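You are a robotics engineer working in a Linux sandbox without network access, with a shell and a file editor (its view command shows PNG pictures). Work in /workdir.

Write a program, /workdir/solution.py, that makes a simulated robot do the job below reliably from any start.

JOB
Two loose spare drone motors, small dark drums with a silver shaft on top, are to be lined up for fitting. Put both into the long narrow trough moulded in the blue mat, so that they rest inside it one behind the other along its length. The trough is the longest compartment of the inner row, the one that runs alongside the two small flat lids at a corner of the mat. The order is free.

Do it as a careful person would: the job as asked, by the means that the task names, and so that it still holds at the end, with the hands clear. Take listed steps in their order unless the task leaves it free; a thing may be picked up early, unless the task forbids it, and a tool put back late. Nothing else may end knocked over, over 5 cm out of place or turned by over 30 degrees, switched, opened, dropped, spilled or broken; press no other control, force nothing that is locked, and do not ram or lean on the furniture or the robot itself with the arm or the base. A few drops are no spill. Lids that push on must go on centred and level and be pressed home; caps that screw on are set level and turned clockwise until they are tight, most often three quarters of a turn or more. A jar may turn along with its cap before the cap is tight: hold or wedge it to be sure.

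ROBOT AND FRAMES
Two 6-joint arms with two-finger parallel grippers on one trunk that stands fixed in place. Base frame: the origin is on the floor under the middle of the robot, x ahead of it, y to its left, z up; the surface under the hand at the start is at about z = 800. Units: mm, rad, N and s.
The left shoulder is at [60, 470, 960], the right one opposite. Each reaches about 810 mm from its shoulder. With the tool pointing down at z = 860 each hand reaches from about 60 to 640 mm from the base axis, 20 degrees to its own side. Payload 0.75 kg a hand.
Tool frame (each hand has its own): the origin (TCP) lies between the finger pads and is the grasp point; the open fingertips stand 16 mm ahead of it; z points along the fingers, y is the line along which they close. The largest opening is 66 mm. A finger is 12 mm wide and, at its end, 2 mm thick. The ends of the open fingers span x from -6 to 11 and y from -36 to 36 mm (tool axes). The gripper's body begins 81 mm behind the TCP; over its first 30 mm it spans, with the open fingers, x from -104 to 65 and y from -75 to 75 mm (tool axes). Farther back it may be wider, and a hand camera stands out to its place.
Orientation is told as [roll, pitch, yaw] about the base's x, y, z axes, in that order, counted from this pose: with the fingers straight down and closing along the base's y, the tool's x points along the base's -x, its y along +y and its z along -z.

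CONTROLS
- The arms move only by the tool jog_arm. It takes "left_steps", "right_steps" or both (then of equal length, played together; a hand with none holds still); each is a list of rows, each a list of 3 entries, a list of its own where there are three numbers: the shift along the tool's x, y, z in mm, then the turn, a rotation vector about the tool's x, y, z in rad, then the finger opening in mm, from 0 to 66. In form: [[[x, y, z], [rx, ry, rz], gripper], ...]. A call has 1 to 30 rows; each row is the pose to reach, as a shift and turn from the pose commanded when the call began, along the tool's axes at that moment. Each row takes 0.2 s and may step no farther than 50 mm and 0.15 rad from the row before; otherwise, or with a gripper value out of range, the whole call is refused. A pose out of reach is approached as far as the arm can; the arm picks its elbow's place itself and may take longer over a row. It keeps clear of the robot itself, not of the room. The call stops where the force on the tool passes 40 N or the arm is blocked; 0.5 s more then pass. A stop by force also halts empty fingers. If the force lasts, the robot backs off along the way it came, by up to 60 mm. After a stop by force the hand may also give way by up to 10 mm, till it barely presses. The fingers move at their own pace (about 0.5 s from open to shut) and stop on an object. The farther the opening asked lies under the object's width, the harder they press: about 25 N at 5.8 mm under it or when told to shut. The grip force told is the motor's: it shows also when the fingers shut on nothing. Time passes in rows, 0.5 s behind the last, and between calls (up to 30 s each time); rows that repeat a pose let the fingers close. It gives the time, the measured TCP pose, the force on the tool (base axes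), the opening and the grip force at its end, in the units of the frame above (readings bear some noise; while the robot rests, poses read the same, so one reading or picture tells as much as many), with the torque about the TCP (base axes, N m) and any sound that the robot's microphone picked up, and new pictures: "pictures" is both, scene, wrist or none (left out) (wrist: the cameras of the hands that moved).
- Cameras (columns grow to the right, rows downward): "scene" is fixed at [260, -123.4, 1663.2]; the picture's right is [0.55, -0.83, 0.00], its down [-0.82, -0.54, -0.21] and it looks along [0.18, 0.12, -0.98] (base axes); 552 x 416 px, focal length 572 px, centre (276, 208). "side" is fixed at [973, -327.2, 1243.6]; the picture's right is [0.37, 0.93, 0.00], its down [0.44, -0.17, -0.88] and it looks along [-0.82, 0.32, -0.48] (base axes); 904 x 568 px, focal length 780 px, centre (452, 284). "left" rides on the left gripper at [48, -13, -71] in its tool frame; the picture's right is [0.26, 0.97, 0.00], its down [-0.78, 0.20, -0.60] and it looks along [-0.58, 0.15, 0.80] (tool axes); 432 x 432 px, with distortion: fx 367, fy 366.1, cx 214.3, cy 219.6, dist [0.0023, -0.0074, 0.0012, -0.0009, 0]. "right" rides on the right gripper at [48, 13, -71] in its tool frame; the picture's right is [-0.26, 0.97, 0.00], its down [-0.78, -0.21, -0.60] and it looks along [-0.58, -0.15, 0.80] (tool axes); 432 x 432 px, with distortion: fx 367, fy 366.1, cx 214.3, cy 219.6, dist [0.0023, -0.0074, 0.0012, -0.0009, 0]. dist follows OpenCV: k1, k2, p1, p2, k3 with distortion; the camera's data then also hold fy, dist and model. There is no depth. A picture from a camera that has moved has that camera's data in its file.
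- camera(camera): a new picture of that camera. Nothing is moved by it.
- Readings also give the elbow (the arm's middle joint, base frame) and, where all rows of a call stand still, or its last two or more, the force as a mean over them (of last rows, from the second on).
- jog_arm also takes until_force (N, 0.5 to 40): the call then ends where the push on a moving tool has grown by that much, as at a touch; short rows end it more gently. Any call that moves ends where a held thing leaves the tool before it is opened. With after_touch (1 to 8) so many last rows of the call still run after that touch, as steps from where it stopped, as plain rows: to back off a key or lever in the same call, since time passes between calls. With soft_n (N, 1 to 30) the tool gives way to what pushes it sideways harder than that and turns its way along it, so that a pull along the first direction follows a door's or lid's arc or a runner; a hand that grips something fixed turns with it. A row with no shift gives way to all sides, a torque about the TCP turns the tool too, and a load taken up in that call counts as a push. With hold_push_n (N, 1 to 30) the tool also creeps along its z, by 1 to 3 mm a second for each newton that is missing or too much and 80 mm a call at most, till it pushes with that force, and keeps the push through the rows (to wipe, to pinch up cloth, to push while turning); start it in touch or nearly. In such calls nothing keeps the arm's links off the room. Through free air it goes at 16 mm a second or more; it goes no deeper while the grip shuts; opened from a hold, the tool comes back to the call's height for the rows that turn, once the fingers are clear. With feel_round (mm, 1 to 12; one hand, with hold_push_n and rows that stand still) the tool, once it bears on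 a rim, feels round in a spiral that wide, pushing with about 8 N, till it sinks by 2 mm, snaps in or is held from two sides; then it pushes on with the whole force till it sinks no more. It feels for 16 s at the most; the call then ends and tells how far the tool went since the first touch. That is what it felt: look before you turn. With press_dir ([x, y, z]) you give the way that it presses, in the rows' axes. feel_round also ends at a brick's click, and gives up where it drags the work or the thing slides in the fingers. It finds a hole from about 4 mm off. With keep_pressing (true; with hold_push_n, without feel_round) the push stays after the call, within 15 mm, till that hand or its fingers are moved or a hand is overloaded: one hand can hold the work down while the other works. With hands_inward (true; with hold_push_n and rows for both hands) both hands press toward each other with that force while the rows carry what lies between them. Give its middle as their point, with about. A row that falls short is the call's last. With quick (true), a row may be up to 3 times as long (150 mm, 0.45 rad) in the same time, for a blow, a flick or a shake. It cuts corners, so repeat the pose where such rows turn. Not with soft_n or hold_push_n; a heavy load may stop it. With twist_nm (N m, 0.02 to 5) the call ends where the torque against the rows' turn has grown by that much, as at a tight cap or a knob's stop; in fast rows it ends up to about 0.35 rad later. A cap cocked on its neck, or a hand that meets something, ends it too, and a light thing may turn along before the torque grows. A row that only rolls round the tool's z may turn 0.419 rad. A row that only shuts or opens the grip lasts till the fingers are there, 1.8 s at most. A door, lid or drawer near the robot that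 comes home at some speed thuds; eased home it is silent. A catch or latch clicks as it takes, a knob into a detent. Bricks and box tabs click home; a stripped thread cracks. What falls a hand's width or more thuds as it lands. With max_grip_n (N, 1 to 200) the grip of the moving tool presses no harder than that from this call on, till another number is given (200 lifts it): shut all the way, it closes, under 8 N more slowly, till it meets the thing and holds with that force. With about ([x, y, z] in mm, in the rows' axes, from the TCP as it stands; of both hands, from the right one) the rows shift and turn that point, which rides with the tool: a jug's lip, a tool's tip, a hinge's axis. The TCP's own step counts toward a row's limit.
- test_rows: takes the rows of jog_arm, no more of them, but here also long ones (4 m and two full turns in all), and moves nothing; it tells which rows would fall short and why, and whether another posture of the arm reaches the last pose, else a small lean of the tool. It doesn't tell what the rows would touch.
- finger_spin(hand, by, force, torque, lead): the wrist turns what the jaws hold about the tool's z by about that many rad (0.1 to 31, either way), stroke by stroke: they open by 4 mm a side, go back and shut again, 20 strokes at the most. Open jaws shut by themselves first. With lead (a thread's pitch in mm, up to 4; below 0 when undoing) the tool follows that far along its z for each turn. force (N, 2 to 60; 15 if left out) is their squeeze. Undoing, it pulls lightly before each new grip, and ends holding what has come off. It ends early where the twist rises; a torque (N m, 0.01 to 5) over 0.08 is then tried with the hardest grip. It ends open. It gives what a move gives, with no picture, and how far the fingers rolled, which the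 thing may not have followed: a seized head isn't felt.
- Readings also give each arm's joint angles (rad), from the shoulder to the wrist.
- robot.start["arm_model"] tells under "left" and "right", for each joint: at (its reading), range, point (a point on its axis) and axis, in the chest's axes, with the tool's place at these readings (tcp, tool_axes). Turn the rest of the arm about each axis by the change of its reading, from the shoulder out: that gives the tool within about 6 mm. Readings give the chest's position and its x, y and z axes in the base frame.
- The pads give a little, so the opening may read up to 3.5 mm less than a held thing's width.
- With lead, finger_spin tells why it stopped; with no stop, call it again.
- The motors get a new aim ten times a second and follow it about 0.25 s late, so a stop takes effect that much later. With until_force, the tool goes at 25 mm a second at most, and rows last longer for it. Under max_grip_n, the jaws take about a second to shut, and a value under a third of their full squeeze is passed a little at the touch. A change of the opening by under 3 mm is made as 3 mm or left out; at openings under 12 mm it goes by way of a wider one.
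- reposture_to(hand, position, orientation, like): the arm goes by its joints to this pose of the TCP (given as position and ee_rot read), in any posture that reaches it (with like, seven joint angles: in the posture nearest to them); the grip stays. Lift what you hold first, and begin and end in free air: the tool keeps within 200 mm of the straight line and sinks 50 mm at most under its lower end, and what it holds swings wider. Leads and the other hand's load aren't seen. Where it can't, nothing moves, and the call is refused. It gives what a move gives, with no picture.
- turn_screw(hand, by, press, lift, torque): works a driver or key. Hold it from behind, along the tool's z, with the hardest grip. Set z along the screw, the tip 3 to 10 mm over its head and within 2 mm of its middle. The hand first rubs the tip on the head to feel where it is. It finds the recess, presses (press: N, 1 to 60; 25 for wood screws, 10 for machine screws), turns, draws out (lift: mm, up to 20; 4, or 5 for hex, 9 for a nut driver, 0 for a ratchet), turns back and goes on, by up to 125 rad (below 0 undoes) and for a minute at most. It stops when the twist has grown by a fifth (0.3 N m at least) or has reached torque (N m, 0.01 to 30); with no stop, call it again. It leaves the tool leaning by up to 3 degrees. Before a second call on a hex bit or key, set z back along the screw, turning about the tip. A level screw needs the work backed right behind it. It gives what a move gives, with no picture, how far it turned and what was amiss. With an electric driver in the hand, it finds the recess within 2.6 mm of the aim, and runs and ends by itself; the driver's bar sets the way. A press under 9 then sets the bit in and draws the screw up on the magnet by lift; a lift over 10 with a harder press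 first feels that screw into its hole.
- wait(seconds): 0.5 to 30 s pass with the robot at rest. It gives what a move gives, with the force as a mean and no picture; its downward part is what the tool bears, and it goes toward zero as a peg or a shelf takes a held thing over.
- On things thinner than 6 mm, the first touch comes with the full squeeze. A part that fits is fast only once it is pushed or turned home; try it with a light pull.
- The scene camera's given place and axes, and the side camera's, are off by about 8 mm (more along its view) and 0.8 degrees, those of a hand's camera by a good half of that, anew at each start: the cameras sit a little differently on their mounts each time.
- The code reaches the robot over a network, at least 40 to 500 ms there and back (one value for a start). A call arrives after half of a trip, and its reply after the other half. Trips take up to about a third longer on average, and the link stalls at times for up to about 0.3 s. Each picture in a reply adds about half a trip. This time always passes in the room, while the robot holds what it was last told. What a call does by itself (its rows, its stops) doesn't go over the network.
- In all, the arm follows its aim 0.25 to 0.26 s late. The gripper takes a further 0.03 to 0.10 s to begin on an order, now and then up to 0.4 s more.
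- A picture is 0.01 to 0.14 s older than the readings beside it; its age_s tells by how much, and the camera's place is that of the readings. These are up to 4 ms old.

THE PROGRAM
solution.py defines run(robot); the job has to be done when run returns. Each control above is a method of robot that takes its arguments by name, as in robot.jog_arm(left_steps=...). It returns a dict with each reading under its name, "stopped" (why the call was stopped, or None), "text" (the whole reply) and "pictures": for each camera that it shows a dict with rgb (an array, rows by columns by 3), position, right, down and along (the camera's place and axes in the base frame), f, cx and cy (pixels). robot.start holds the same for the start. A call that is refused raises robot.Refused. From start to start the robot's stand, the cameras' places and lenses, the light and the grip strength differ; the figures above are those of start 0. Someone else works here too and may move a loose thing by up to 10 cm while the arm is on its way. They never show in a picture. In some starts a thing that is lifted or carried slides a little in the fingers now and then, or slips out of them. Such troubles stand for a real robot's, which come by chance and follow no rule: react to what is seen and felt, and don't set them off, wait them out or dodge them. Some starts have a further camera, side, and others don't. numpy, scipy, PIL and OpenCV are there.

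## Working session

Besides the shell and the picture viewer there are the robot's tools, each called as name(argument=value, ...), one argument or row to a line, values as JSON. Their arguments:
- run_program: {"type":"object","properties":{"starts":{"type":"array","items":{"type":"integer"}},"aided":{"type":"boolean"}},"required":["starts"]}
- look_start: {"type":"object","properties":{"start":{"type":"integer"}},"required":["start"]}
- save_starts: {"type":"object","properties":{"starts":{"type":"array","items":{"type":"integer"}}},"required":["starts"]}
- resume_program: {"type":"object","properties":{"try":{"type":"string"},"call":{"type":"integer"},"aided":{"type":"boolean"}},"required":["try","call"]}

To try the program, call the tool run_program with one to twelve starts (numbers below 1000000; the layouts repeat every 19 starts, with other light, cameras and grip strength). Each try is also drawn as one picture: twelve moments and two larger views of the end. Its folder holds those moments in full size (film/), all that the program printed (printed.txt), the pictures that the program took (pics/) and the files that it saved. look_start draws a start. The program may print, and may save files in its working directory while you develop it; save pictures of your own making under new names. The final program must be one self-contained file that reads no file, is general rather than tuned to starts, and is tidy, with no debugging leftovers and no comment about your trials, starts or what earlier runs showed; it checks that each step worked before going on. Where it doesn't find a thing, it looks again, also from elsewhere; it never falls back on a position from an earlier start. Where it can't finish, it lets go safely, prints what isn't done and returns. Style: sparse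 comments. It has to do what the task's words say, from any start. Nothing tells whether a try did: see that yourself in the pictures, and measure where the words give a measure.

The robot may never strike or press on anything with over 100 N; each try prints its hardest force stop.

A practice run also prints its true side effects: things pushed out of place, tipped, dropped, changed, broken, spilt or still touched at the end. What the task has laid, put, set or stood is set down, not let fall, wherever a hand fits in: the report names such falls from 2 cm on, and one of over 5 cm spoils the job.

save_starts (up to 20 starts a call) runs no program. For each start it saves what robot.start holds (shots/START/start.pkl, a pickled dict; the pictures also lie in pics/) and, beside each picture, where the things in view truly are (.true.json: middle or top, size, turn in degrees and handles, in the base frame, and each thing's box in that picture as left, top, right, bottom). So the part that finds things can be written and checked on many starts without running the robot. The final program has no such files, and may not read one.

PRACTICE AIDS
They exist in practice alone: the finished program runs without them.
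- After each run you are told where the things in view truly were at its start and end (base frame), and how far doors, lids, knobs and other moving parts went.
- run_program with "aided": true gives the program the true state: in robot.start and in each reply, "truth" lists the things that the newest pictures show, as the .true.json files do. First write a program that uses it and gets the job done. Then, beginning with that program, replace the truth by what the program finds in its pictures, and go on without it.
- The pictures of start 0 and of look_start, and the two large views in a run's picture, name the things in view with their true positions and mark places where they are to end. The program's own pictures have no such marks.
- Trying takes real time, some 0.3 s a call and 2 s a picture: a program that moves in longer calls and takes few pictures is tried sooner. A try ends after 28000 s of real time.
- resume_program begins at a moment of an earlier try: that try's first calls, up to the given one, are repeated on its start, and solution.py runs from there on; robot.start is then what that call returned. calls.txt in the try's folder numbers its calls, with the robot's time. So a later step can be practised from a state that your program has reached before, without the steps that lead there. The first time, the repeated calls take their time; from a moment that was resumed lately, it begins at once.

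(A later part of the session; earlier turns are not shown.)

```bash
cd /workdir; cat dev/x2.py; cat runs/006_start3/printed.txt | head -80; grep -E "held|trouble|pick -" runs/007_start1/trace.txt
```

```text
def _run(robot):
    job = Job(robot)
    job.survey()
    job.take_up(job.plan(job.motors).hand)
    hand = job.active
    def see():
        hand.picture = Picture(hand.arm.reply["pictures"][hand.arm.side])
        return True
    hand.look = see
    top = min(job.motors, key=lambda t: t[1])
    trials = [(16, 0, 1, 200), (28, -2, 1, 200), (38, 0, 0, 200), (38, 3, -1, 200), (38, -6, 4, 200), (38, -8, 5, 200), (25, -7, 4, 200), (16, 0, 7, 3), (0, 0, 1, 200), (0, 0, 2, 200), (0, 0, 16.8, 200), (16, -3, 0, 8), (16,-3,-2,200)]
    first = True
    for lean, x, z, force in trials:
        try:
            axes = attitude(0.42, np.radians(lean))
            goal = lambda d: backed(frame(axes, top - axes @ (x, 0, z)), d)
            hand.arm.opening = OPEN
            hand.arm.send([hand.arm.aim], max_grip_n=force)
            ds = [70, 35, 12, 3, 0] if first else [12, 3, 0]
            while ds:
                d = ds.pop(0)
                hand.go(goal(d), pace=25 if d > 30 else 8)
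                pose = hand.measure(frame(place=top), spread(1e-3, 5))
                if pose is None:
                    print('trouble lost'); job.recover(); job.survey(); del hand.look; job.take_up(hand); hand.look = see
                    top = min(job.motors, key=lambda t: t[1]); ds = [70, 35, 12, 3, 0]; continue
                top = pose[:3, 3]
            first = False
            held = inv(hand.tool()) @ frame(place=top)
            print('EXP --- lean', lean, 'x', x, 'z', z, 'force', force, 'open', held[:3, 3].round(1))
            hand.arm.grip(0); hand.arm.grip(0, look=True); hand.look()
            def show(tag):
                t, f = fit_motor(hand.picture, hand.camera(), hand.tool() @ held, spread((.05, .05, 1e-3), 6))
                print('EXP', len(_LOG)-1, tag, 'tip', apply(hand.tool(), (0, 0, 16)).round(1), 'top', t[:3, 3].round(1), np.degrees(t[:2, 2]).round(1), f.count, round(f.share, 2), 'in tool', (inv(hand.tool()) @ t)[:3, 3].round(1), 'gap', hand.arm.read('finger_gap'), hand.arm.read('grip_force'))
                return t
            t0 = t = show('shut')
            base = hand.tool()
            for dz in (7, 10, 13):
                hand.go(shifted(base, (0, 0, dz)), pace=4)
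                t = show(dz)
                if hand.tool()[2, 3] - base[2, 3] > 4: break
            if t[2, 3] - t0[2, 3] > 1.5:
                hand.go(shifted(hand.tool(), (0, 0, t0[2, 3] - t[2, 3])), pace=4)
                t = show('down')
            hand.arm.grip(OPEN)
            hand.go(backed(hand.tool(), 25), pace=12)
            top = np.r_[t[:2, 3], top[2]]
        except Trouble as e:
            print('trouble', e)
            hand.arm.grip(OPEN)
            hand.go(backed(hand.tool(), 25), pace=12)
   #1 t3.3 left by [-47.3 300.8   1.5] miss [-0.6  0.5  1.6] F [12.7, -5.7, 2.1] gap 66.1 0.0
   #2 t5.8 right by [  13.6 -161.   -94.8] miss [0.7 1.8 1.9] F [10.7, 5.5, 3.9] gap 66.1 0.1
motors at [[12.0, 115.0], [-6.0, 185.0]]
   #4 t11.5 right by [ 91.6 275.9 -86.9] miss [1.7 1.8 3.4] F [-11.3, -13.4, -4.0] gap 48.1 0.1
      look False offset [0. 0. 0.] twist [0. 0. 0.] tool [-43.3 126.8 138.4]
   #5 t13.5 right by [-27.1 -56.6  11.6] miss [ 0.6  1.2 -2.9] F [10.5, 13.1, 0.1] gap 48.1 0.1
      look True offset [-17.4  15.    0.5] twist [-1.9 -2.2  2.4] tool [-86.7  86.2 147.6]
   #7 t17.3 right by [ 81.4  20.5 -61.2] miss [1.1 0.2 1.4] F [-11.3, -11.0, 1.3] gap 48.1 0.1
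   #8 t19.1 right by [  7.6   6.1 -36.3] miss [ 0.3  0.2 -0.1] F [-11.6, -10.0, 2.6] gap 48.1 0.0
   #9 t21.1 right by [  5.4   1.9 -21.5] miss [ 2.8  0.2 -0.2] F [-11.6, -11.7, 1.7] gap 48.1 0.0
   #10 t22.9 right by [-0.3  0.8 -8.3] miss [0.3 0.7 1.5] F [-8.7, -7.3, 3.6] gap 48.1 0.0
   #11 t24.5 right by [-0.1 -0.6 -3.9] miss [0.5 0.4 0.2] F [0.5, 0.4, 4.9] gap 48.1 0.1
EXP --- lean 16 x 0 z 1 force 200 open [ 0.5 -0.2  0.8]
EXP 13 shut tip [ 16.3 118.5   3.4] top [ 12.9 116.7  17.6] [-0.9 -0.7] 67 0.88 in tool [-0.2 -0.2  1.3] gap 26.6 24.9
   #14 t29.4 right by [-0.  0.  7.] miss [-0.4 -0.5 -5. ] F [-1.0, -0.3, -9.6] gap 26.6 25.0
EXP 14 7 tip [ 15.8 117.9   5.4] top [ 12.5 116.3  19.6] [-0.6 -0.3] 68 0.89 in tool [-0.2 -0.1  1.3] gap 26.6 25.0
   #15 t31.4 right by [0.4 0.5 8. ] miss [-0.3 -0.4 -2.2] F [5.4, 5.7, -7.0] gap 26.6 25.3
EXP 15 10 tip [ 16.  118.   11.2] top [ 12.7 116.4  25.3] [-0.7 -0.5] 65 0.86 in tool [-0.3 -0.1  1.4] gap 26.6 25.3
   #16 t33.1 right by [-0.   0.  -7.7] miss [ 0.6 -0.5 -0.1] F [2.7, 3.8, 7.1] gap 26.6 24.8
EXP 16 down tip [ 16.7 117.5   3.4] top [ 13.1 115.8  17.7] [-0.8 -0.3] 69 0.91 in tool [-0.2 -0.1  1.2] gap 26.6 24.8
   #18 t36.6 right by [-6.3 -2.5 24.1] miss [-0.7  2.9 -1.6] F [14.5, 12.7, -6.1] gap 47.5 0.0
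   #20 t39.3 right by [ -1.8   0.1 -12.5] miss [-0.2 -0.3  1. ] F [12.6, 11.0, -6.4] gap 47.5 0.1
   #21 t41.2 right by [ 4.1  0.6 -9.2] miss [ 1.7 -0.5  0.7] F [-9.2, -9.3, 3.4] gap 47.5 0.1
   #22 t42.8 right by [-0.4  1.1 -2.8] miss [-0.1  0.2 -0.8] F [-11.3, -10.0, 4.0] gap 47.5 0.1
EXP --- lean 28 x -2 z 1 force 200 open [-1.9 -0.1  0.3]
EXP 24 shut tip [ 19.3 117.7   4.1] top [ 15.2 115.8  17.3] [-1.6 -0.5] 63 0.83 in tool [-2.2 -0.   2.2] gap 26.6 24.4
   #25 t47.7 right by [-0.  0.  7.] miss [-0.7 -0.  -1.1] F [-1.0, 0.5, -10.2] gap 26.6 25.1
EXP 25 7 tip [ 18.6 117.7  10. ] top [ 14.5 115.8  23.2] [-1.7 -0.5] 63 0.84 in tool [-2.3 -0.   2.2] gap 26.6 25.1
   #26 t49.5 right by [-0.   0.  -5.9] miss [ 0.1 -1.4  0.2] F [2.4, 2.1, 5.9] gap 26.6 25.2
EXP 26 down tip [ 18.8 116.2   4.3] top [ 14.3 114.3  17.7] [-1.5 -0.3] 62 0.83 in tool [-2.1  0.   2. ] gap 26.6 25.2
   #28 t53.0 right by [-10.8  -4.8  22. ] miss [-0.2  0.8  2. ] F [11.6, 10.5, -6.5] gap 47.5 0.0
   #30 t55.6 right by [  7.1   2.  -14. ] miss [-1.2  0.6 -0.1] F [2.1, 1.3, 5.5] gap 47.5 0.1
   #31 t57.2 right by [ 4.9 -0.9 -3.9] miss [-1.5  0.4 -0.9] F [-9.6, -8.0, 4.6] gap 47.5 0.0
   #32 t59.0 right by [ 9.9  2.4 -4.1] miss [-0.4 -0.5 -0.1] F [-10.5, -9.0, 5.5] gap 47.5 0.2
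EXP --- lean 38 x 0 z 0 force 200 open [-0.7  0.2  0.3]
EXP 34 shut tip [ 30.1 116.9   6.4] top [ 19.1 112.3  19.5] [-3.   0.2] 61 0.86 in tool [ 1.2  0.1 -1.6] gap 26.3 25.2
   #35 t63.8 right by [-0.  0.  7.] miss [0.2 0.5 0.4] F [1.6, 0.6, -9.2] gap 26.3 24.5
EXP 35 7 tip [ 30.2 117.5  13.8] top [ 19.3 112.9  26.8] [-2.5 -0.1] 61 0.86 in tool [ 1.2  0.3 -1.6] gap 26.3 24.5
   #36 t65.6 right by [ 0.   0.  -7.3] miss [-0.9  0.7 -0.3] F [-0.2, 2.4, 5.6] gap 26.3 24.6
EXP 36 down tip [ 29.3 118.3   6.2] top [ 18.7 113.5  19.2] [-3.  -0.2] 62 0.85 in tool [ 1.   0.1 -1.4] gap 26.3 24.6
   #38 t69.0 right by [-14.2  -6.4  19.6] miss [-0.9  1.7  1.3] F [8.4, 11.8, -7.5] gap 48.2 0.0
   #40 t71.4 right by [ 11.6   0.6 -10.6] miss [-0.9 -1.4 -1.3] F [-9.0, -9.3, 5.1] gap 48.2 0.0
   #41 t73.0 right by [ 1.7  2.3 -3.9] miss [ 0.3 -0.8 -0.1] F [-8.8, -8.8, 5.3] gap 48.2 0.1
   #42 t74.7 right by [ 7.3  3.1 -4.7] miss [ 0.3 -0.1  0.3] F [-9.4, -8.8, 5.4] gap 48.2 0.1
EXP --- lean 38 x 3 z -1 force 200 open [ 3.3  0.3 -0.8]
EXP 44 shut tip [ 34.6 119.6   8. ] top [ 15.7 111.2  19.3] [-1.7  1. ] 63 0.94 in tool [ 9.1  0.2 -5.7] gap 22.9 24.6
   #45 t79.5 right by [-0.  0.  7.] miss [-0.4  0.7 -0.3] F [1.0, 0.8, -8.6] gap 22.9 24.5
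EXP 45 7 tip [ 34.1 120.3  14.7] top [ 15.4 111.9  26. ] [-2.   0.5] 64 0.96 in tool [ 9.1  0.2 -5.6] gap 22.9 24.5
   #46 t81.2 right by [ 0.   0.  -6.6] miss [-0.3 -0.4 -0.6] F [1.3, 1.8, 6.0] gap 22.9 25.2
EXP 46 down tip [ 33.8 119.9   7.4] top [ 15.2 111.5  18.7] [-1.6  0.7] 64 0.94 in tool [ 9.1  0.2 -5.5] gap 22.9 25.2
   #48 t84.9 right by [-14.1  -6.3  19.7] miss [ 0.8 -0.3  1. ] F [11.3, 10.1, -7.2] gap 47.9 0.1
   #50 t87.4 right by [ -9.1  -3.  -12.7] miss [0.3 0.3 0.4] F [2.2, 1.8, 3.7] gap 47.9 0.1
   #51 t89.0 right by [-0.1 -0.8 -4.2] miss [-0.6 -0.6 -0.3] F [-0.2, 2.0, 5.9] gap 47.9 0.0
   #52 t90.8 right by [ 7.3  2.5 -3.3] miss [-0.1  0.3 -0.4] F [-10.1, -9.8, 3.6] gap 47.9 0.0
EXP --- lean 38 x -6 z 4 force 200 open [-6.7 -0.1  5.3]
EXP 54 shut tip [ 18.2 111.6   6.8] top [ 18.3 111.3  18.9] [-1.3  0. ] 60 0.87 in tool [-7.4 -0.3  6.5] gap 26.3 25.2
   #55 t95.5 right by [-0.  0.  7.] miss [0.2 0.6 0.6] F [0.4, 1.1, -8.7] gap 26.3 25.3
EXP 55 7 tip [ 18.3 112.2  14.4] top [ 18.4 111.9  26.4] [-0.8 -0.3] 62 0.89 in tool [-7.4 -0.2  6.5] gap 26.3 25.3
   #56 t97.3 right by [-0.   0.  -7.6] miss [-0.2 -0.9  0.3] F [-2.4, -2.8, 6.6] gap 26.3 25.0
EXP 56 down tip [ 18.1 111.3   7.1] top [ 18.1 110.9  19.2] [-0.9  0.2] 59 0.86 in tool [-7.3 -0.3  6.3] gap 26.3 25.0
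   #58 t101.0 right by [-14.   -6.2  19.8] miss [ 0.5 -0.2  1.3] F [9.8, 9.6, -8.0] gap 48.2 0.0
   #60 t103.5 right by [  7.3   3.1 -12.3] miss [ 0.7 -0.9 -0.4] F [-7.5, -7.5, 5.0] gap 48.2 0.0
   #61 t105.2 right by [ 4.1  3.3 -7. ] miss [0.8 0.2 0.9] F [-8.1, -8.9, 5.0] gap 48.2 0.1
   #62 t106.8 right by [ 1.   0.6 -3.2] miss [ 0.3 -0.   0.8] F [-10.1, -10.6, 7.2] gap 48.2 0.1
EXP --- lean 38 x -8 z 5 force 200 open [-6.9  0.2  5. ]
EXP 64 shut tip [ 20.9 110.9   6.6] top [ 19.9 110.2  19.2] [-1.4  0.2] 61 0.87 in tool [-6.9 -0.3  5.4] gap 26.3 24.8
   #65 t111.7 right by [-0.  0.  7.] miss [0.5 0.6 0.1] F [0.9, -1.8, -9.2] gap 26.3 25.5
EXP 65 7 tip [ 21.3 111.5  13.7] top [ 20.6 111.   26.1] [-1.  -0.1] 62 0.89 in tool [-7.  -0.2  5.7] gap 26.3 25.5
   #66 t113.4 right by [-0.   0.  -6.9] miss [-0.4 -1.2 -0.1] F [-0.2, 1.1, 7.1] gap 26.3 25.2
EXP 66 down tip [ 20.9 110.3   6.6] top [ 20.3 109.7  19.1] [-1.4  0.2] 62 0.87 in tool [-7.1 -0.3  5.7] gap 26.3 25.2
   #68 t116.9 right by [-14.2  -6.2  19.6] miss [-0.4 -0.   1.1] F [9.1, 9.9, -9.4] gap 48.2 0.1
   #70 t119.6 right by [12.5  1.6 -8.9] miss [ 0.1 -1.2 -1.4] F [-12.5, -10.8, 2.2] gap 48.2 0.0
   #71 t121.5 right by [-4.3  3.8 -8.3] miss [ 0.2 -1.5 -0.8] F [1.5, 0.4, 6.0] gap 48.2 0.1
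   #72 t123.1 right by [-0.1  1.6 -1.2] miss [ 0.1  0.6 -0.9] F [3.7, 1.6, 5.5] gap 48.2 0.2
EXP --- lean 25 x -7 z 4 force 200 open [-6.8 -0.5  3.1]
EXP 74 shut tip [ 10.4 110.6   3.5] top [ 15.2 112.3  16.7] [ 0.2 -0.1] 60 0.79 in tool [-10.2  -0.4   6.3] gap 26.3 25.0
   #75 t127.9 right by [-0.  0.  7.] miss [-0.9  0.7 -1.1] F [0.6, 0.2, -8.9] gap 26.3 25.5
EXP 75 7 tip [  9.4 111.3   9.4] top [ 14.4 113.1  22.5] [ 0.2 -0.2] 59 0.78 in tool [-10.3  -0.4   6.4] gap 26.3 25.5
   #76 t129.7 right by [-0.   0.  -5.8] miss [-0.1 -0.7 -0.2] F [-5.9, -6.7, 5.3] gap 26.3 24.5
EXP 76 down tip [  9.4 110.6   3.4] top [ 12.9 112.   16.8] [-1.9 -0.6] 60 0.78 in tool [-9.1 -0.2  5.5] gap 26.3 24.5
pick -2.0 [ 14.8 116.    0.6] [-0.9 -0.1] [ 1.3 -2.9  0.9]
held [-0.5 -0.5  2. ] [ 14.6 118.2   1.2] [-0.8 -0.2]
held [5.4 0.  9.5] [ 10.2 118.7   3.9] [2.5 1.2]
trouble: the motor slides out of the fingers
pick -2.0 [ 15.1 119.7   0.6] [-0.8 -0. ] [ 0.8 -0.2  1. ]
held [-0.8 -0.4  1.7] [ 15.8 120.3   1.5] [-0.6 -0.4]
held [-0.8 -0.4  1.6] [ 14.7 121.1  14.6] [-0.3 -0.1]
held [-0.8 -0.4  1.5] [86.1 72.6 11.5] [ 0.  -0.4]
held [4.4 0.9 6. ] [84.7 75.3  4. ] [ 1.5 -3.5]
held [8.6 1.1 9.9] [85.3 75.7  4.5] [ 2.  -4.7]
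trouble: the right arm was stopped: stopped in row 3 (right hand): the held thing left the tool; the commanded pose is now the measured one
pick -2.0 [ -3.3 187.2  -0.6] [-1.   0.1] [-0.1 -0.6  1.2]
pick -4.0 [ -3.3 187.3  -0.7] [-0.9  0.2] [ 0.5 -1.   0.9]
trouble: the right arm was stopped: stopped in row 1 (right hand): the force on the tool passed its limit at 40 N (the readings are from after the stop); the commanded pose is now the measured one
pick -2.0 [ -1.4 184.1  -0.2] [-0.9  0.1] [ 0.8 -0.1  0.9]
held [-1.9 -0.5  2. ] [  2.3 185.   -0.4] [-1.8 -0.7]
held [-1.7 -0.4  1.8] [  0.8 184.4  12.1] [-1.3 -0.4]
trouble: the right arm was stopped: stopped in row 9 (right hand): the held thing left the tool; the commanded pose is now the measured one
pick -2.0 [ 52.9 141.3   1.3] [-0.8  0.2] [ 2.3 -1.   0.3]
held [-0.4 -0.5  1.7] [ 53.5 141.4   1.3] [-0.7  0.2]
held [-0.3 -0.4  1.4] [ 53.7 142.8  17.6] [-0.5 -0.2]
held [-0.1 -0.4  1.2] [ 85.9 128.   11.2] [1.  0.5]
held [-0.1 -0.4  1.2] [ 89.5 132.5   7.8] [0.3 0.7]
held [-0.  -0.4  1.3] [ 89.5 131.9   0.8] [-0.9 -0.2]
```

```bash
cd /workdir; cat dev/x1.py; cat runs/005_start0/printed.txt | head -60; cat runs/005_start3/printed.txt | head -60
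```

```text
def _run(robot):
    global TIP_HEIGHT
    job = Job(robot)
    job.survey()
    job.take_up(job.plan(job.motors).hand)
    for tip, force in ((9.5, 200), (6, 200), (9.5, 8), (4, 200), (6, 8)):
      for attempt in range(3):
        try:
            TIP_HEIGHT = tip
            plan = job.plan(job.motors[:1])
            hand = plan.hand
            hand.arm.send([hand.arm.aim], max_grip_n=force)
            held = job.pick(plan)
            hand.arm.grip(0, look=True); hand.look()
            def show(tag):
                t, f = fit_motor(hand.picture, hand.camera(), hand.tool() @ held, spread((.1, .1, 1e-3), 6))
                print('EXP', tip, force, tag, 'tip', apply(hand.tool(), (0, 0, 16)).round(1), 'top', t[:3, 3].round(1), np.degrees(t[:2, 2]).round(1), f.count, round(f.share, 2), 'in tool', (inv(hand.tool()) @ t)[:3, 3].round(1), 'gap', hand.arm.read('finger_gap'), hand.arm.read('grip_force'))
                return t
            t = show('shut')
            base = hand.tool()
            for dz in (7, 12):
                hand.go(shifted(base, (0, 0, dz)), pace=4)
                t = show(dz)
                if t[2, 3] < 20 and hand.tool()[2, 3] - base[2, 3] > 4: break
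            hand.go(shifted(hand.tool(), (0, 0, min(0, 17 - t[2, 3]))), pace=4)
            t = show('down')
            hand.arm.grip(OPEN)
            hand.go(backed(hand.tool(), 60), pace=12)
            job.note(np.r_[t[:2, 3], 18.3])
            break
        except Trouble as e:
            print('trouble', e); job.recover()
            job.survey(); job.take_up(job.plan(job.motors[:1]).hand)
   #1 t3.4 left by [-48.3 308.9  30.2] miss [0.1 1.4 3. ] F [11.8, -6.2, 3.6] gap 66.0 0.1
   #2 t5.9 right by [ -61.1 -158.9    7.8] miss [-0.5  0.3  1.8] F [10.7, 5.4, 2.2] gap 66.0 0.1
motors at [[12.0, 115.0], [-8.0, 185.0]]
   #4 t12.4 right by [103.1 278.  -86.8] miss [1.5 0.8 3.8] F [-12.2, -14.7, -3.5] gap 48.0 0.1
      look True offset [-1.1 -0.1 -2.6] twist [0.6 3.5 2.4] tool [-44.6 125.7 136.2]
   #6 t16.1 right by [ 38.6 -19.1 -47.9] miss [-0.5  3.1 -2.6] F [4.4, 5.7, 4.9] gap 48.0 0.1
   #7 t18.1 right by [  8.1   2.  -29.3] miss [2.7 2.1 3.2] F [-10.3, -10.1, 3.0] gap 48.0 0.0
trouble lost
   #8 t20.8 right by [-15.6  -7.5  57.4] miss [ 0.8  0.4 -3.8] F [1.2, -0.5, -8.8] gap 48.0 0.0
   #9 t24.3 right by [-138.3 -260.4  104. ] miss [-2.2 -0.5  1.8] F [9.1, 5.0, 0.3] gap 48.0 0.0
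motors at [[-8.0, 185.0], [-52.0, 154.0]]
   #11 t29.8 right by [105.9 278.9 -84.2] miss [ 1.4 -0.9 -0.2] F [-11.0, -15.3, -3.5] gap 48.0 0.0
      look True offset [-1.  -0.2 -3.3] twist [0.7 3.4 2.5] tool [-43.5 124.  134.1]
   #12 t32.3 right by [-26.4  21.8 -45.7] miss [ 0.9  0.8 -6.3] F [6.5, 7.6, 2.8] gap 48.0 0.1
   #13 t34.3 right by [  5.2   6.1 -26.3] miss [-0.2  0.5  1.7] F [-9.4, -10.9, 2.7] gap 48.0 0.0
   #14 t36.5 right by [  5.3   2.1 -23.3] miss [1.  0.9 1.3] F [-6.1, -7.4, 4.6] gap 48.0 0.1
   #15 t38.5 right by [ 0.7  0.3 -9.3] miss [1.3 0.8 2. ] F [-5.4, -5.1, 4.6] gap 48.0 0.1
   #16 t40.4 right by [-0.7 -0.6 -4.9] miss [ 0.3 -0.9 -2.3] F [-8.1, -11.2, 2.1] gap 48.0 0.1
EXP --- lean 16 x 0 z 3 force 200 open [-0.4  0.8  1.1]
EXP 18 shut tip [-52.1 157.9   5.8] top [-55.  156.4  19.6] [-1.1 -0.3] 70 0.91 in tool [-0.7 -0.3  1.9] gap 26.4 24.9
   #19 t46.0 right by [-0.  0.  7.] miss [-1.8 -1.8 -6.5] F [5.4, 8.3, -5.8] gap 26.4 25.4
EXP 19 7 tip [-54.1 155.9   6.3] top [-56.8 154.6  20.1] [-0.6  0.5] 70 0.91 in tool [-0.6 -0.3  1.9] gap 26.4 25.4
   #20 t48.3 right by [1.8 1.8 9.5] miss [-1.2  0.2 -3. ] F [0.2, -1.8, -9.4] gap 26.4 24.6
EXP 20 10 tip [-53.4 158.   12.8] top [-56.2 156.6  26.6] [-0.8  0. ] 62 0.9 in tool [-0.7 -0.3  1.9] gap 26.4 24.6
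   #21 t50.3 right by [-0.  0. -7.] miss [0.7 0.1 0.1] F [1.5, 2.4, 7.2] gap 26.4 25.1
EXP 21 down tip [-52.7 158.1   5.9] top [-55.5 156.7  19.7] [-0.8  0.1] 70 0.91 in tool [-0.6 -0.3  1.9] gap 26.4 25.1
   #23 t54.1 right by [-6.1 -2.4 24.1] miss [-0.4 -0.4 -1.9] F [10.5, 14.0, -5.4] gap 48.4 0.0
   #25 t56.8 right by [ 3.5  1.4 -6.5] miss [-0.8  0.8 -0.9] F [1.4, 4.3, 5.3] gap 48.4 0.0
   #26 t59.0 right by [ 2.7  0.2 -8.1] miss [-0.7 -0.3  0.2] F [1.5, 3.7, 6.0] gap 48.4 0.1
   #27 t60.9 right by [ 1.2  0.3 -2.7] miss [ 0.9 -0.8 -0.5] F [-8.4, -12.0, 3.9] gap 48.4 0.0
EXP --- lean 16 x 0 z 5 force 200 open [0.3 1.3 4.2]
EXP 29 shut tip [-51.5 158.    9.7] top [-54.7 156.3  19.5] [-1.  -0.7] 72 0.94 in tool [ 0.7 -0.3  5.5] gap 26.4 24.5
   #30 t66.3 right by [-0.  0.  7.] miss [1.  0.5 0.9] F [1.9, 3.1, -6.3] gap 26.4 24.5
EXP 30 7 tip [-50.4 158.5  17.6] top [-54.8 156.4  19.9] [-0.7 -0.3] 73 0.95 in tool [ 4.  -0.2 12.4] gap 26.4 24.5
   #32 t70.3 right by [-6.4 -3.  24. ] miss [ 0.7 -1.1 -1.7] F [10.9, 12.7, -6.2] gap 48.0 0.1
   #34 t73.5 right by [ -2.3   0.3 -21.2] miss [-0.7 -0.4 -1.2] F [2.4, 2.0, 6.4] gap 48.0 0.0
   #35 t75.6 right by [ 2.4  1.6 -7.5] miss [-0.2  0.8  0.2] F [-7.3, -8.2, 3.8] gap 48.0 0.1
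   #36 t77.4 right by [ 1.  -0.6 -3.1] miss [0.7 0.1 0.4] F [-1.0, 0.3, 4.2] gap 48.0 0.1
EXP --- lean 16 x -4 z 5 force 200 open [-2.9  0.3  5.2]
EXP 38 shut tip [-54.9 156.1   8.5] top [-54.4 155.9  19.6] [-0.7 -1. ] 68 0.87 in tool [-3.5 -0.3  5.4] gap 26.4 25.3
   #39 t83.0 right by [-0.  0.  7.] miss [-0.8 -0.5  1.2] F [-1.3, -1.9, -7.8] gap 26.4 25.1
EXP 39 7 tip [-55.7 155.6  16.7] top [-54.6 155.9  20. ] [-0.8 -0.6] 67 0.91 in tool [-2.  -0.2 13.1] gap 26.4 25.1
   #41 t86.9 right by [-6.3 -3.  24. ] miss [ 0.2 -1.4 -2.4] F [7.3, 9.8, -6.2] gap 48.0 0.1
   #43 t90.0 right by [  9.7   5.9 -19.3] miss [-1.7 -1.1 -1.3] F [-9.1, -12.1, 3.2] gap 48.0 0.0
   #44 t92.0 right by [ 3.9  2.1 -7.7] miss [ 0.4 -0.6 -0.4] F [-9.0, -11.6, 2.5] gap 48.0 0.1
   #45 t93.9 right by [ 0.3  0.7 -2.1] miss [0.6 0.4 0.4] F [-8.2, -12.3, 3.1] gap 48.0 0.1
EXP --- lean 16 x 3 z 3 force 200 open [3.9 0.2 3.2]
EXP 47 shut tip [-46.4 160.1  10.7] top [-53.9 156.5  19.9] [-0.9 -0.4] 68 0.92 in tool [ 5.4 -0.3  4.8] gap 26.0 24.6
trouble the right arm was stopped: stopped in row 4 (right hand): the held thing left the tool; the commanded pose is now the measured one
   #50 t103.6 right by [-6.6 -3.  23.9] miss [-0.7 -0.8 -3.8] F [10.6, 13.0, -5.5] gap 47.4 0.1
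   #52 t106.7 right by [ -1.2  -1.1 -20.9] miss [-1.9 -0.4 -2.2] F [-0.1, 3.1, 6.4] gap 47.4 0.0
   #53 t108.8 right by [-4.5 -2.9 -6.8] miss [-0.5 -0.  -0.3] F [10.4, 13.5, -4.7] gap 47.4 0.1
   #54 t110.7 right by [ 0.7  0.4 -2.2] miss [ 0.4  1.  -0.8] F [-5.9, -10.5, 3.8] gap 47.4 0.1
EXP --- lean 16 x 0 z 1.5 force 200 open [ 0.6 -0.4  0.6]
EXP 56 shut tip [-59.1 154.6   5.8] top [-63.1 152.5  19.7] [-1.1 -0.8] 71 0.92 in tool [ 0.4 -0.2  1.3] gap 26.4 25.1
   #57 t116.2 right by [0. 0. 7.] miss [ 0.   0.9 -1.9] F [0.2, -0.6, -9.7] gap 26.4 25.3
EXP 57 7 tip [-59.1 155.4  10.8] top [-63.  153.4  24.8] [-0.9 -0.4] 69 0.9 in tool [ 0.4 -0.2  1.4] gap 26.4 25.3
   #58 t118.2 right by [ 0.   0.  -5.1] miss [ 0.5 -0.  -0.3] F [1.9, 2.8, 8.2] gap 26.4 25.0
EXP 58 down tip [-58.6 155.4   5.4] top [-62.7 153.3  19.6] [-0.9 -0.5] 71 0.92 in tool [ 0.5 -0.2  1.2] gap 26.4 25.0
   #60 t122.1 right by [-6.4 -2.6 24. ] miss [-2.6  2.  -2. ] F [9.0, 11.6, -7.3] gap 48.4 0.1
Traceback (most recent call last):
  File "solution.py", line 813, in run
    _run(_Rec(robot))
    ~~~~^^^^^^^^^^^^^
  File "solution.py", line 819, in _run
    job.survey()
    ~~~~~~~~~~^^
  File "solution.py", line 589, in survey
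    self.clear_hands()
    ~~~~~~~~~~~~~~~~^^
  File "solution.py", line 584, in clear_hands
    hand.arm.park()
    ~~~~~~~~~~~~~^^
  File "solution.py", line 453, in park
    self.move(rise + [rest], 30)
    ~~~~~~~~~^^^^^^^^^^^^^^^^^^^
  File "solution.py", line 793, in _m
    _move(s, goals, pace, look)
    ~~~~~^^^^^^^^^^^^^^^^^^^^^^
  File "solution.py", line 438, in move
    self.send(aims[at:at + 30], look and at + 30 >= len(aims))
    ~~~~~~~~~^^^^^^^^^^^^^^^^^^^^^^^^^^^^^^^^^^^^^^^^^^^^^^^^^
  File "solution.py", line 410, in send
    self.reply = self.robot.jog_arm(**{f"{self.side}_steps": rows}, pictures="wrist" if look else "none", **options)
                 ~~~~~~~~~~~~~~~~~~^^^^^^^^^^^^^^^^^^^^^^^^^^^^^^^^^^^^^^^^^^^^^^^^^^^^^^^^^^^^^^^^^^^^^^^^^^^^^^^^^
  File "solution.py", line 787, in f
    out = getattr(s.r, name)(**kw); _LOG.append((name, kw, out)); return out
Refused: 66.1 is not a number from 0 to 66
```

```bash
cd /workdir; grep -E "EXP|trouble" runs/006_start3/printed.txt | tail -32; for r in 004_start0 004_start1; do echo $r; grep -E "EXP|trouble" runs/$r/printed.txt; done; for r in 003_start0 003_start1 003_start2; do echo $r; grep -E "held|trouble|slid" runs/$r/printed.txt | head -20; done; cat runs/002_start0/printed.txt | head -40
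```

```text
EXP 56 down tip [ 18.1 111.3   7.1] top [ 18.1 110.9  19.2] [-0.9  0.2] 59 0.86 in tool [-7.3 -0.3  6.3] gap 26.3 25.0
EXP --- lean 38 x -8 z 5 force 200 open [-6.9  0.2  5. ]
EXP 64 shut tip [ 20.9 110.9   6.6] top [ 19.9 110.2  19.2] [-1.4  0.2] 61 0.87 in tool [-6.9 -0.3  5.4] gap 26.3 24.8
EXP 65 7 tip [ 21.3 111.5  13.7] top [ 20.6 111.   26.1] [-1.  -0.1] 62 0.89 in tool [-7.  -0.2  5.7] gap 26.3 25.5
EXP 66 down tip [ 20.9 110.3   6.6] top [ 20.3 109.7  19.1] [-1.4  0.2] 62 0.87 in tool [-7.1 -0.3  5.7] gap 26.3 25.2
EXP --- lean 25 x -7 z 4 force 200 open [-6.8 -0.5  3.1]
EXP 74 shut tip [ 10.4 110.6   3.5] top [ 15.2 112.3  16.7] [ 0.2 -0.1] 60 0.79 in tool [-10.2  -0.4   6.3] gap 26.3 25.0
EXP 75 7 tip [  9.4 111.3   9.4] top [ 14.4 113.1  22.5] [ 0.2 -0.2] 59 0.78 in tool [-10.3  -0.4   6.4] gap 26.3 25.5
EXP 76 down tip [  9.4 110.6   3.4] top [ 12.9 112.   16.8] [-1.9 -0.6] 60 0.78 in tool [-9.1 -0.2  5.5] gap 26.3 24.5
EXP --- lean 16 x 0 z 7 force 3 open [ 0.6 -1.2  6.4]
EXP 84 shut tip [ 13.8 115.5   8.2] top [ 10.8 114.1  17.5] [-1.2 -0.5] 69 0.93 in tool [ 0.5 -0.1  6.2] gap 27.2 1.6
EXP 85 7 tip [ 14.  116.   15.2] top [ 10.5 114.3  17.3] [-0.8 -0.4] 72 0.97 in tool [ 3.2 -0.1 12.8] gap 27.2 1.5
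EXP --- lean 0 x 0 z 1 force 200 open [ 0.7 -0.2  0.5]
EXP 93 shut tip [ 10.3 116.2   3.3] top [  9.9 115.9  18.8] [-0.8 -0.3] 49 0.71 in tool [ 0.5 -0.2  0.6] gap 26.3 25.7
EXP 94 7 tip [ 10.7 116.6   8.3] top [ 10.3 116.3  23.8] [-0.8 -0.2] 60 0.86 in tool [ 0.5 -0.2  0.6] gap 26.3 24.7
EXP 95 down tip [ 11.  117.3   3.2] top [ 10.6 117.   18.6] [-1.  -0.4] 53 0.77 in tool [ 0.4 -0.2  0.6] gap 26.3 25.2
EXP --- lean 0 x 0 z 2 force 200 open [ 0.8 -0.5  1.8]
EXP 103 shut tip [  9.9 117.9   2.9] top [ 10.1 117.8  18.4] [-0.6 -0.3] 52 0.76 in tool [-0.1 -0.2  0.5] gap 26.3 24.9
EXP 104 7 tip [ 10.1 117.    7.6] top [ 10.2 117.   23.2] [-0.4  0.3] 60 0.86 in tool [-0.1 -0.2  0.4] gap 26.3 25.1
EXP 105 down tip [ 10.7 118.    3.2] top [ 10.9 117.9  18.7] [-0.7 -0.1] 54 0.78 in tool [-0.1 -0.2  0.5] gap 26.3 25.0
EXP --- lean 0 x 0 z 16.8 force 200 open [ 0.1 -0.1 16.6]
EXP 113 shut tip [ 10.4 118.1  18.5] top [ 11.1 118.   18. ] [-1. -0.] 66 0.94 in tool [-0.6 -0.4 16.5] gap 25.7 25.1
EXP 114 7 tip [ 10.1 118.1  24.5] top [ 10.5 118.2  24.2] [-0.9  0.8] 66 0.96 in tool [-0.4 -0.1 16.3] gap 25.4 24.8
EXP 115 down tip [  9.8 118.5  19.4] top [ 10.2 118.6  19.1] [-0.7  0.6] 67 0.97 in tool [-0.4 -0.1 16.4] gap 25.4 24.6
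EXP --- lean 16 x -3 z 0 force 8 open [-3.3 -0.4  1.3]
EXP 123 shut tip [ 12.8 122.2   3. ] top [ 10.9 121.1  17.4] [-1.  -0.8] 67 0.87 in tool [-2.  -0.1  1.6] gap 26.8 6.6
EXP 124 7 tip [ 11.8 119.8   8.6] top [ 10.  118.9  23. ] [-0.6 -0.2] 67 0.88 in tool [-2.  -0.1  1.6] gap 26.8 6.2
EXP 125 down tip [ 11.5 120.    3. ] top [  9.7 119.1  17.4] [-0.6 -0.3] 67 0.88 in tool [-2.  -0.1  1.6] gap 26.8 6.8
EXP --- lean 16 x -3 z -2 force 200 open [-1.1 -0.5  0.6]
EXP 133 shut tip [ 12.8 123.5   3.1] top [  9.9 122.   17.6] [-1.4 -0.9] 67 0.91 in tool [-1.  -0.1  1.2] gap 26.3 25.0
EXP 134 7 tip [ 12.5 121.1   8.1] top [  9.8 119.7  22.6] [-1.2 -0.5] 67 0.89 in tool [-1.1 -0.1  1.3] gap 26.3 24.7
EXP 135 down tip [ 12.8 120.5   3.1] top [  9.9 119.1  17.8] [-1.  -0.3] 67 0.91 in tool [-0.9 -0.1  1.1] gap 26.3 25.6
004_start0
trouble the motor isn't where it was
EXP 9.5 200 shut tip [-65.9  94.9  10.1] top [-67.5  93.8  17.5] [-1.  -1.4] 71 0.93 in tool [-0.3 -0.3  8.3] gap 26.4 25.4
EXP 9.5 200 7 tip [-65.4  95.5  16.8] top [-67.3  94.5  16.9] [-1.4 -0.5] 74 0.99 in tool [ 2.  -0.2 15.3] gap 26.4 24.6
EXP 9.5 200 down tip [-65.1  95.8  17.8] top [-67.3  94.7  16.8] [-1.7  0.1] 76 0.96 in tool [ 2.7 -0.2 16.3] gap 26.4 25.1
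EXP 6 200 shut tip [-64.5  99.    9.1] top [-66.1  97.9  17. ] [-1.4 -0.7] 70 0.93 in tool [-0.4 -0.3  7.9] gap 26.4 24.9
EXP 6 200 7 tip [-64.6  99.   15.6] top [-65.9  98.2  16.7] [-1.5 -0.1] 71 0.97 in tool [ 1.2 -0.2 14.5] gap 26.4 24.9
EXP 6 200 down tip [-63.8  99.5  16.5] top [-65.5  98.6  16.7] [-1.4  0.1] 73 0.97 in tool [ 1.8 -0.1 15.2] gap 26.4 24.6
EXP 9.5 8 shut tip [-64.2 100.    9.7] top [-66.1  98.9  17. ] [-1.7 -0.4] 71 0.95 in tool [ 0.  -0.3  8.4] gap 27.0 6.3
EXP 9.5 8 7 tip [-63.4 100.   17.3] top [-65.7  98.8  16.8] [-1.6  0. ] 76 0.96 in tool [ 2.6 -0.2 15.7] gap 26.7 7.5
trouble the right arm was stopped: stopped in row 3 (right hand): the held thing left the tool; the commanded pose is now the measured one
EXP 9.5 8 shut tip [ -0.1 189.2   3.3] top [  1.8 189.8  11.9] [-2.8 -0.2] 67 0.86 in tool [-4.2 -0.2  8.3] gap 27.3 7.4
EXP 9.5 8 7 tip [ -0.5 189.2   4.4] top [  1.6 190.   11.5] [-3.1  0.2] 69 0.87 in tool [-4.1 -0.2  9.7] gap 27.3 7.5
trouble the right arm was stopped: stopped in row 5 (right hand): the held thing left the tool; the commanded pose is now the measured one
EXP 9.5 8 shut tip [  3.5 189.4   0.6] top [  2.4 188.8  12.1] [-3.  -0.1] 69 0.87 in tool [-1.9 -0.2  4.6] gap 26.7 7.2
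EXP 9.5 8 7 tip [  4.2 189.4   3.7] top [  2.4 188.4  11.8] [-3.  -0.2] 72 0.94 in tool [-0.2 -0.3  7.7] gap 26.7 7.0
EXP 9.5 8 12 tip [  4.3 189.8  10.6] top [  2.6 188.9  10.9] [-3.   0.7] 76 0.97 in tool [ 1.8 -0.2 15.1] gap 26.7 6.7
EXP 9.5 8 down tip [  5.3 190.5  11.4] top [  3.2 189.3  10.2] [-3.4  0.8] 78 0.96 in tool [ 2.6 -0.2 16.5] gap 26.7 7.2
trouble the motor isn't where it was
trouble the motor isn't where it was
trouble the motor isn't where it was
trouble the motor isn't where it was
trouble the motor isn't where it was
trouble the motor isn't where it was
004_start1
trouble the motor isn't where it was
trouble the fingers won't settle round the motor
trouble the fingers won't settle round the motor
trouble the fingers won't settle round the motor
EXP 6 200 shut tip [ 38.8 177.7   5.4] top [ 38.8 177.4  15.8] [-2.4 -0.4] 59 0.86 in tool [-3.2 -0.3  6.2] gap 26.0 31.1
EXP 6 200 7 tip [ 40.6 179.2   8.6] top [ 39.8 178.7  14.7] [-3.3  1.4] 59 0.88 in tool [-1.  -0.1 10. ] gap 26.0 31.0
trouble the right arm was stopped: stopped in row 5 (right hand): the held thing left the tool; the commanded pose is now the measured one
EXP 6 200 shut tip [ 45.7 186.6   5.8] top [ 44.  184.9  14.7] [-1.3 -1. ] 65 0.92 in tool [-0.5 -0.3  6.9] gap 26.0 30.6
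EXP 6 200 7 tip [ 45.1 186.4   7.7] top [ 43.3 184.6  14.3] [-2.4 -0.8] 64 0.91 in tool [ 0.3 -0.2  9. ] gap 26.4 30.9
EXP 6 200 12 tip [ 46.9 188.5  18.6] top [ 45.4 186.8  12.7] [-2.2  0.1] 50 0.88 in tool [ 3.9 -0.3 20.9] gap 3.1 30.5
EXP 6 200 down tip [ 47.4 189.   18.8] top [ 46.1 187.3  13.1] [4.  2.9] 32 0.58 in tool [ 3.8 -0.4 20.8] gap 3.1 30.7
EXP 9.5 8 shut tip [ 48.7 185.8   3.1] top [ 47.4 185.1  13.1] [-3.1 -0.3] 64 0.88 in tool [-2.  -0.1  6.2] gap 26.7 6.6
EXP 9.5 8 7 tip [ 48.6 185.7   6.5] top [ 47.5 185.1  12.7] [-3.2  0.1] 64 0.89 in tool [-0.9 -0.1  9.7] gap 27.0 6.3
trouble the right arm was stopped: stopped in row 5 (right hand): the held thing left the tool; the commanded pose is now the measured one
EXP 9.5 8 shut tip [ 48.2 183.4   5.2] top [ 47.4 182.6  15.3] [-1.9 -0.6] 65 0.89 in tool [-2.1 -0.1  6.1] gap 27.0 6.1
EXP 9.5 8 7 tip [ 47.9 183.4   8.9] top [ 47.3 182.8  14.9] [-2.5 -0. ] 67 0.93 in tool [-1.  -0.1 10.1] gap 27.0 5.3
EXP 9.5 8 12 tip [ 47.5 183.3  13.3] top [ 47.4 183.1  14.4] [-2.8  0.4] 64 0.93 in tool [-0.1 -0.1 14.8] gap 27.0 5.6
EXP 9.5 8 down tip [ 47.8 183.5  13.8] top [ 47.5 183.2  14.4] [-2.6  0.8] 65 0.94 in tool [ 0.3 -0.1 15.3] gap 26.7 4.6
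EXP 4 200 shut tip [ 51.3 183.3  -0.1] top [ 50.9 183.   13.6] [-3.4  0. ] 63 0.83 in tool [-4.2 -0.2  3. ] gap 26.4 30.9
EXP 4 200 7 tip [ 50.6 181.9   1.7] top [ 50.1 181.7  15.6] [-3.1  0.5] 63 0.83 in tool [-4.1 -0.1  2.8] gap 26.4 31.3
EXP 4 200 12 tip [ 52.2 184.3  13.4] top [ 51.5 183.9  27.3] [-3.8  0. ] 61 0.81 in tool [-4.1 -0.1  2.8] gap 26.4 31.2
EXP 4 200 down tip [ 51.3 183.    1.5] top [ 50.8 182.7  15.2] [-3.4  0.2] 63 0.83 in tool [-4.1 -0.2  2.9] gap 26.4 31.1
EXP 6 8 shut tip [ 45.4 180.3   7. ] top [ 47.2 181.5  15.6] [-2.1 -0.4] 60 0.85 in tool [-4.9 -0.2  8.7] gap 26.7 7.7
EXP 6 8 7 tip [ 45.8 181.   14.8] top [ 47.  181.9  15.3] [-2.3  0.5] 62 0.9 in tool [-1.6 -0.1 16.1] gap 26.7 7.7
trouble the right arm was stopped: stopped in row 1 (right hand): the held thing left the tool; the commanded pose is now the measured one
trouble the fingers won't settle round the motor
trouble the motor isn't where it was
003_start0
trouble: the motor isn't in the fingers
trouble: the right arm was stopped: stopped in row 4 (right hand): the held thing left the tool; the commanded pose is now the measured one
trouble: the motor isn't where it was
trouble: the motor isn't in the fingers
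trouble: the motor isn't where it was
trouble: the motor isn't where it was
trouble: the motor isn't where it was
trouble: the motor isn't where it was
trouble: the motor isn't where it was
trouble: the motor isn't where it was
trouble: the motor isn't where it was
trouble: the motor isn't where it was
trouble: the motor isn't where it was
trouble: the motor isn't where it was
003_start1
trouble: the right hand can't make out the mat
003_start2
trouble: the right hand can't make out the mat
1 park d [-48.3 268.9  30.2] moved [-45.8 266.3  30.7] at [ 302.5  327.4 1020.5] err [ 2.5 -2.6  0.5] rot [-0.2  0.  -0.2] F [11.5, -8.2, 3.2] gap 66.0 0.1 q [0.531, -0.246, 0.0, 1.969, 0.003, 1.421, 0.525] None
time_s: 2.5
left_position: [302.5, 327.4, 1020.5]
left_ee_rot: [-0.004, 0.0, -0.003]
left_ft_force: [11.5, -8.2, 3.2]
left_wrist_torque: [-0.06, -0.36, -0.01]
left_finger_gap: 66.0
left_grip_force: 0.1
left_joint angles: [0.531, -0.246, 0.0, 1.969, 0.003, 1.421, 0.525]
left_elbow: [46.9, 478.0, 1265.1]
right_position: [361.4, -211.1, 1012.3]
right_ee_rot: [-0.009, 0.007, 0.002]
right_ft_force: [-2.0, -1.7, -0.6]
right_wrist_torque: [0.2, -0.1, 0.02]
right_finger_gap: 66.0
right_grip_force: 0.2
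right_joint angles: [0.71, 0.143, 0.0, 1.55, -0.002, 1.461, 0.709]
right_elbow: [137.0, -404.0, 1248.0]
left joints allow a turn about the tool's z of: [3.491, -2.443]
chest position: [0.0, -0.1, 960.0]
chest axes: [[1.0, 0.0, 0.0], [0.0, 1.0, 0.0], [0.0, 0.0, 1.0]]
2 high d [ 38.6  61.1 -12.3] moved [38.9 58.2 -9.4] at [ 400.3 -152.9 1002.9] err [ 0.3 -2.9  2.9] rot [ 0.1 -0.2  0.1] F [-13.7, -14.1, -6.7] gap 66.0 0.1 q [0.75, 0.374, 0.0, 1.248, 0.0, 1.518, 0.747] None
3 high d [-0.3  2.9 -2.9] moved [-0.7  2.  -3. ] at [ 399.6 -150.9  999.9] err [-0.4 -0.9 -0.1] rot [-0.1  0.1  0.1] F [-10.3, -11.6, -3.4] gap 66.0 0.1 q [0.754, 0.38, 0.0, 1.246, 0.0, 1.518, 0.752] None
4 mid d [ 20.4  30.9 -69.9] moved [ 19.3  31.3 -69.5] at [ 418.9 -119.6  930.4] err [-1.1  0.4  0.4] rot [-0.1  0.1 -0.3] F [-8.2, -9.6, 0.6] gap 66.0 0.0 q [0.773, 0.548, 0.0, 1.208, 0.002, 1.389, 0.777] None
5 mid d [ 1.1 -0.4 -0.4] moved [ 0.6  0.9 -0.7] at [ 419.5 -118.7  929.7] err [-0.5  1.3 -0.3] rot [ 0.   0.1 -0.3] F [-11.4, -10.2, -1.7] gap 66.0 0.2 q [0.773, 0.552, 0.0, 1.203, 0.002, 1.388, 0.777] None
6 mid2 d [ 60.5 -11.3 -29.7] moved [ 60.7  -8.8 -32.1] at [ 480.2 -127.5  897.6] err [ 0.2  2.5 -2.4] rot [ 0.3 -0.5  0.2] F [-19.3, -15.6, -2.6] gap 66.0 0.0 q [0.684, 0.728, 0.0, 1.0, 0.0, 1.405, 0.681] None
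7 mid2 d [-0.2 -2.5  2.4] moved [ 1.  -2.   3.6] at [ 481.2 -129.5  901.2] err [1.2 0.5 1.2] rot [-0.   0.4  0.2] F [-20.0, -14.9, -3.0] gap 66.0 0.1 q [0.677, 0.737, 0.0, 0.974, 0.005, 1.438, 0.672] None
8 mid3 d [  -1.2 -130.5   -1.2] moved [  -2.2 -130.1  -13. ] at [ 479.  -259.6  888.2] err [ -1.    0.4 -11.8] rot [-0.6  1.7 -0.1] F [17.1, 9.2, -1.6] gap 66.0 0.1 q [0.464, 0.497, 0.0, 1.44, 0.003, 1.237, 0.463] None
9 mid3 d [ 1.  -0.4 11.8] moved [ 1.6 -0.5 11.7] at [ 480.6 -260.1  899.9] err [ 0.6 -0.1 -0.1] rot [ 0.2 -0.1  0. ] F [18.0, 8.6, -0.3] gap 66.0 0.0 q [0.461, 0.464, 0.0, 1.454, 0.003, 1.222, 0.459] None
10 mid3 d [ -0.6 -99.9   0.1] moved [ -0.9 -98.8  -0.8] at [ 479.7 -358.9  899.1] err [-0.3  1.1 -0.9] rot [ 0.4  0.1 -0.1] F [16.8, 5.7, -1.3] gap 66.0 0.1 q [0.255, 0.354, 0.0, 1.635, 0.009, 1.154, 0.253] None
11 mid3 d [ 0.3 -1.1  0.9] moved [-0.2 -0.3  1.2] at [ 479.5 -359.2  900.3] err [-0.5  0.8  0.3] rot [ 0.4 -0.1 -0.1] F [14.5, 4.8, -2.4] gap 66.0 0.0 q [0.255, 0.351, 0.0, 1.635, 0.007, 1.152, 0.253] None
12 lean d [  0.5 259.2  -0.3] moved [ -0.5 251.6  10.8] at [ 479.  -107.6  911.1] err [-1.  -7.6 11.1] rot [-0.6 -1.2  0. ] F [-12.4, -11.6, 1.1] gap 66.0 0.1 q [0.724, 0.494, 0.0, 1.419, -0.04, 0.838, 0.042] None
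13 lean d [  1.    7.6 -11.1] moved [  1.2   7.9 -10.3] at [480.2 -99.7 900.8] err [0.2 0.3 0.8] rot [-0.3 -0.5  0.1] F [-12.2, -11.8, -1.1] gap 66.0 0.1 q [0.73, 0.531, 0.0, 1.391, -0.028, 0.834, 0.042] None
14 overmotor d [-20.2 -10.3 -35.8] moved [-17.3  -7.1 -38.3] at [ 462.9 -106.8  862.5] err [ 2.9  3.2 -2.5] rot [ 0.   0.7 -0.1] F [6.4, 6.3, 2.1] gap 66.0 0.2 q [0.737, 0.534, 0.0, 1.522, -0.012, 0.71, 0.049] None
15 overmotor d [-2.9 -3.2  2.5] moved [-3.7 -4.3 -8.4] at [ 459.2 -111.1  854.1] err [ -0.8  -1.1 -10.9] rot [-0.6  0.7 -0. ] F [14.0, 9.6, -2.3] gap 66.0 0.0 q [0.738, 0.534, 0.0, 1.552, -0.023, 0.689, 0.054] None
16 overtrough d [76.8  1.1 15.9] moved [72.5  2.6 29.8] at [ 531.7 -108.5  883.9] err [-4.3  1.5 13.9] rot [ 0.8 -1.6  0.4] F [-17.0, -11.5, -0.3] gap 66.0 0.1 q [0.648, 0.654, 0.0, 1.239, 0.023, 0.836, -0.072] None
17 overtrough d [  4.3  -1.5 -13.9] moved [  4.3  -1.  -14.1] at [ 536.  -109.5  869.8] err [ 0.   0.5 -0.2] rot [ 0.1  0.1 -0.1] F [-17.3, -12.6, 0.5] gap 66.0 0.0 q [0.641, 0.698, 0.0, 1.201, 0.033, 0.86, -0.073] None
18 overtrough d [  0.   -0.5 -24.8] moved [  2.2   1.1 -20.4] at [ 538.2 -108.4  849.4] err [2.2 1.6 4.4] rot [ 0.2 -0.1 -0.1] F [3.4, 3.1, 5.9] gap 27.9 0.1 q [0.641, 0.731, 0.0, 1.211, 0.031, 0.812, -0.075] None
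19 overtrough d [-2.2 -1.6 -4.4] moved [-1.6 -1.2 -5.8] at [ 536.6 -109.6  843.6] err [ 0.6  0.4 -1.4] rot [ 0.1  0.1 -0.1] F [-4.5, -3.4, 3.3] gap 27.9 0.0 q [0.639, 0.733, 0.0, 1.227, 0.031, 0.798, -0.077] None
20 small d [2 0 0] moved [-0.6 -0.8 -3.3] at [ 536.  -110.4  840.3]  F [-14.7, -10.6, 1.3] gap 27.9 0.0 q [0.639, 0.738, 0.0, 1.227, 0.033, 0.799, -0.077] None
```

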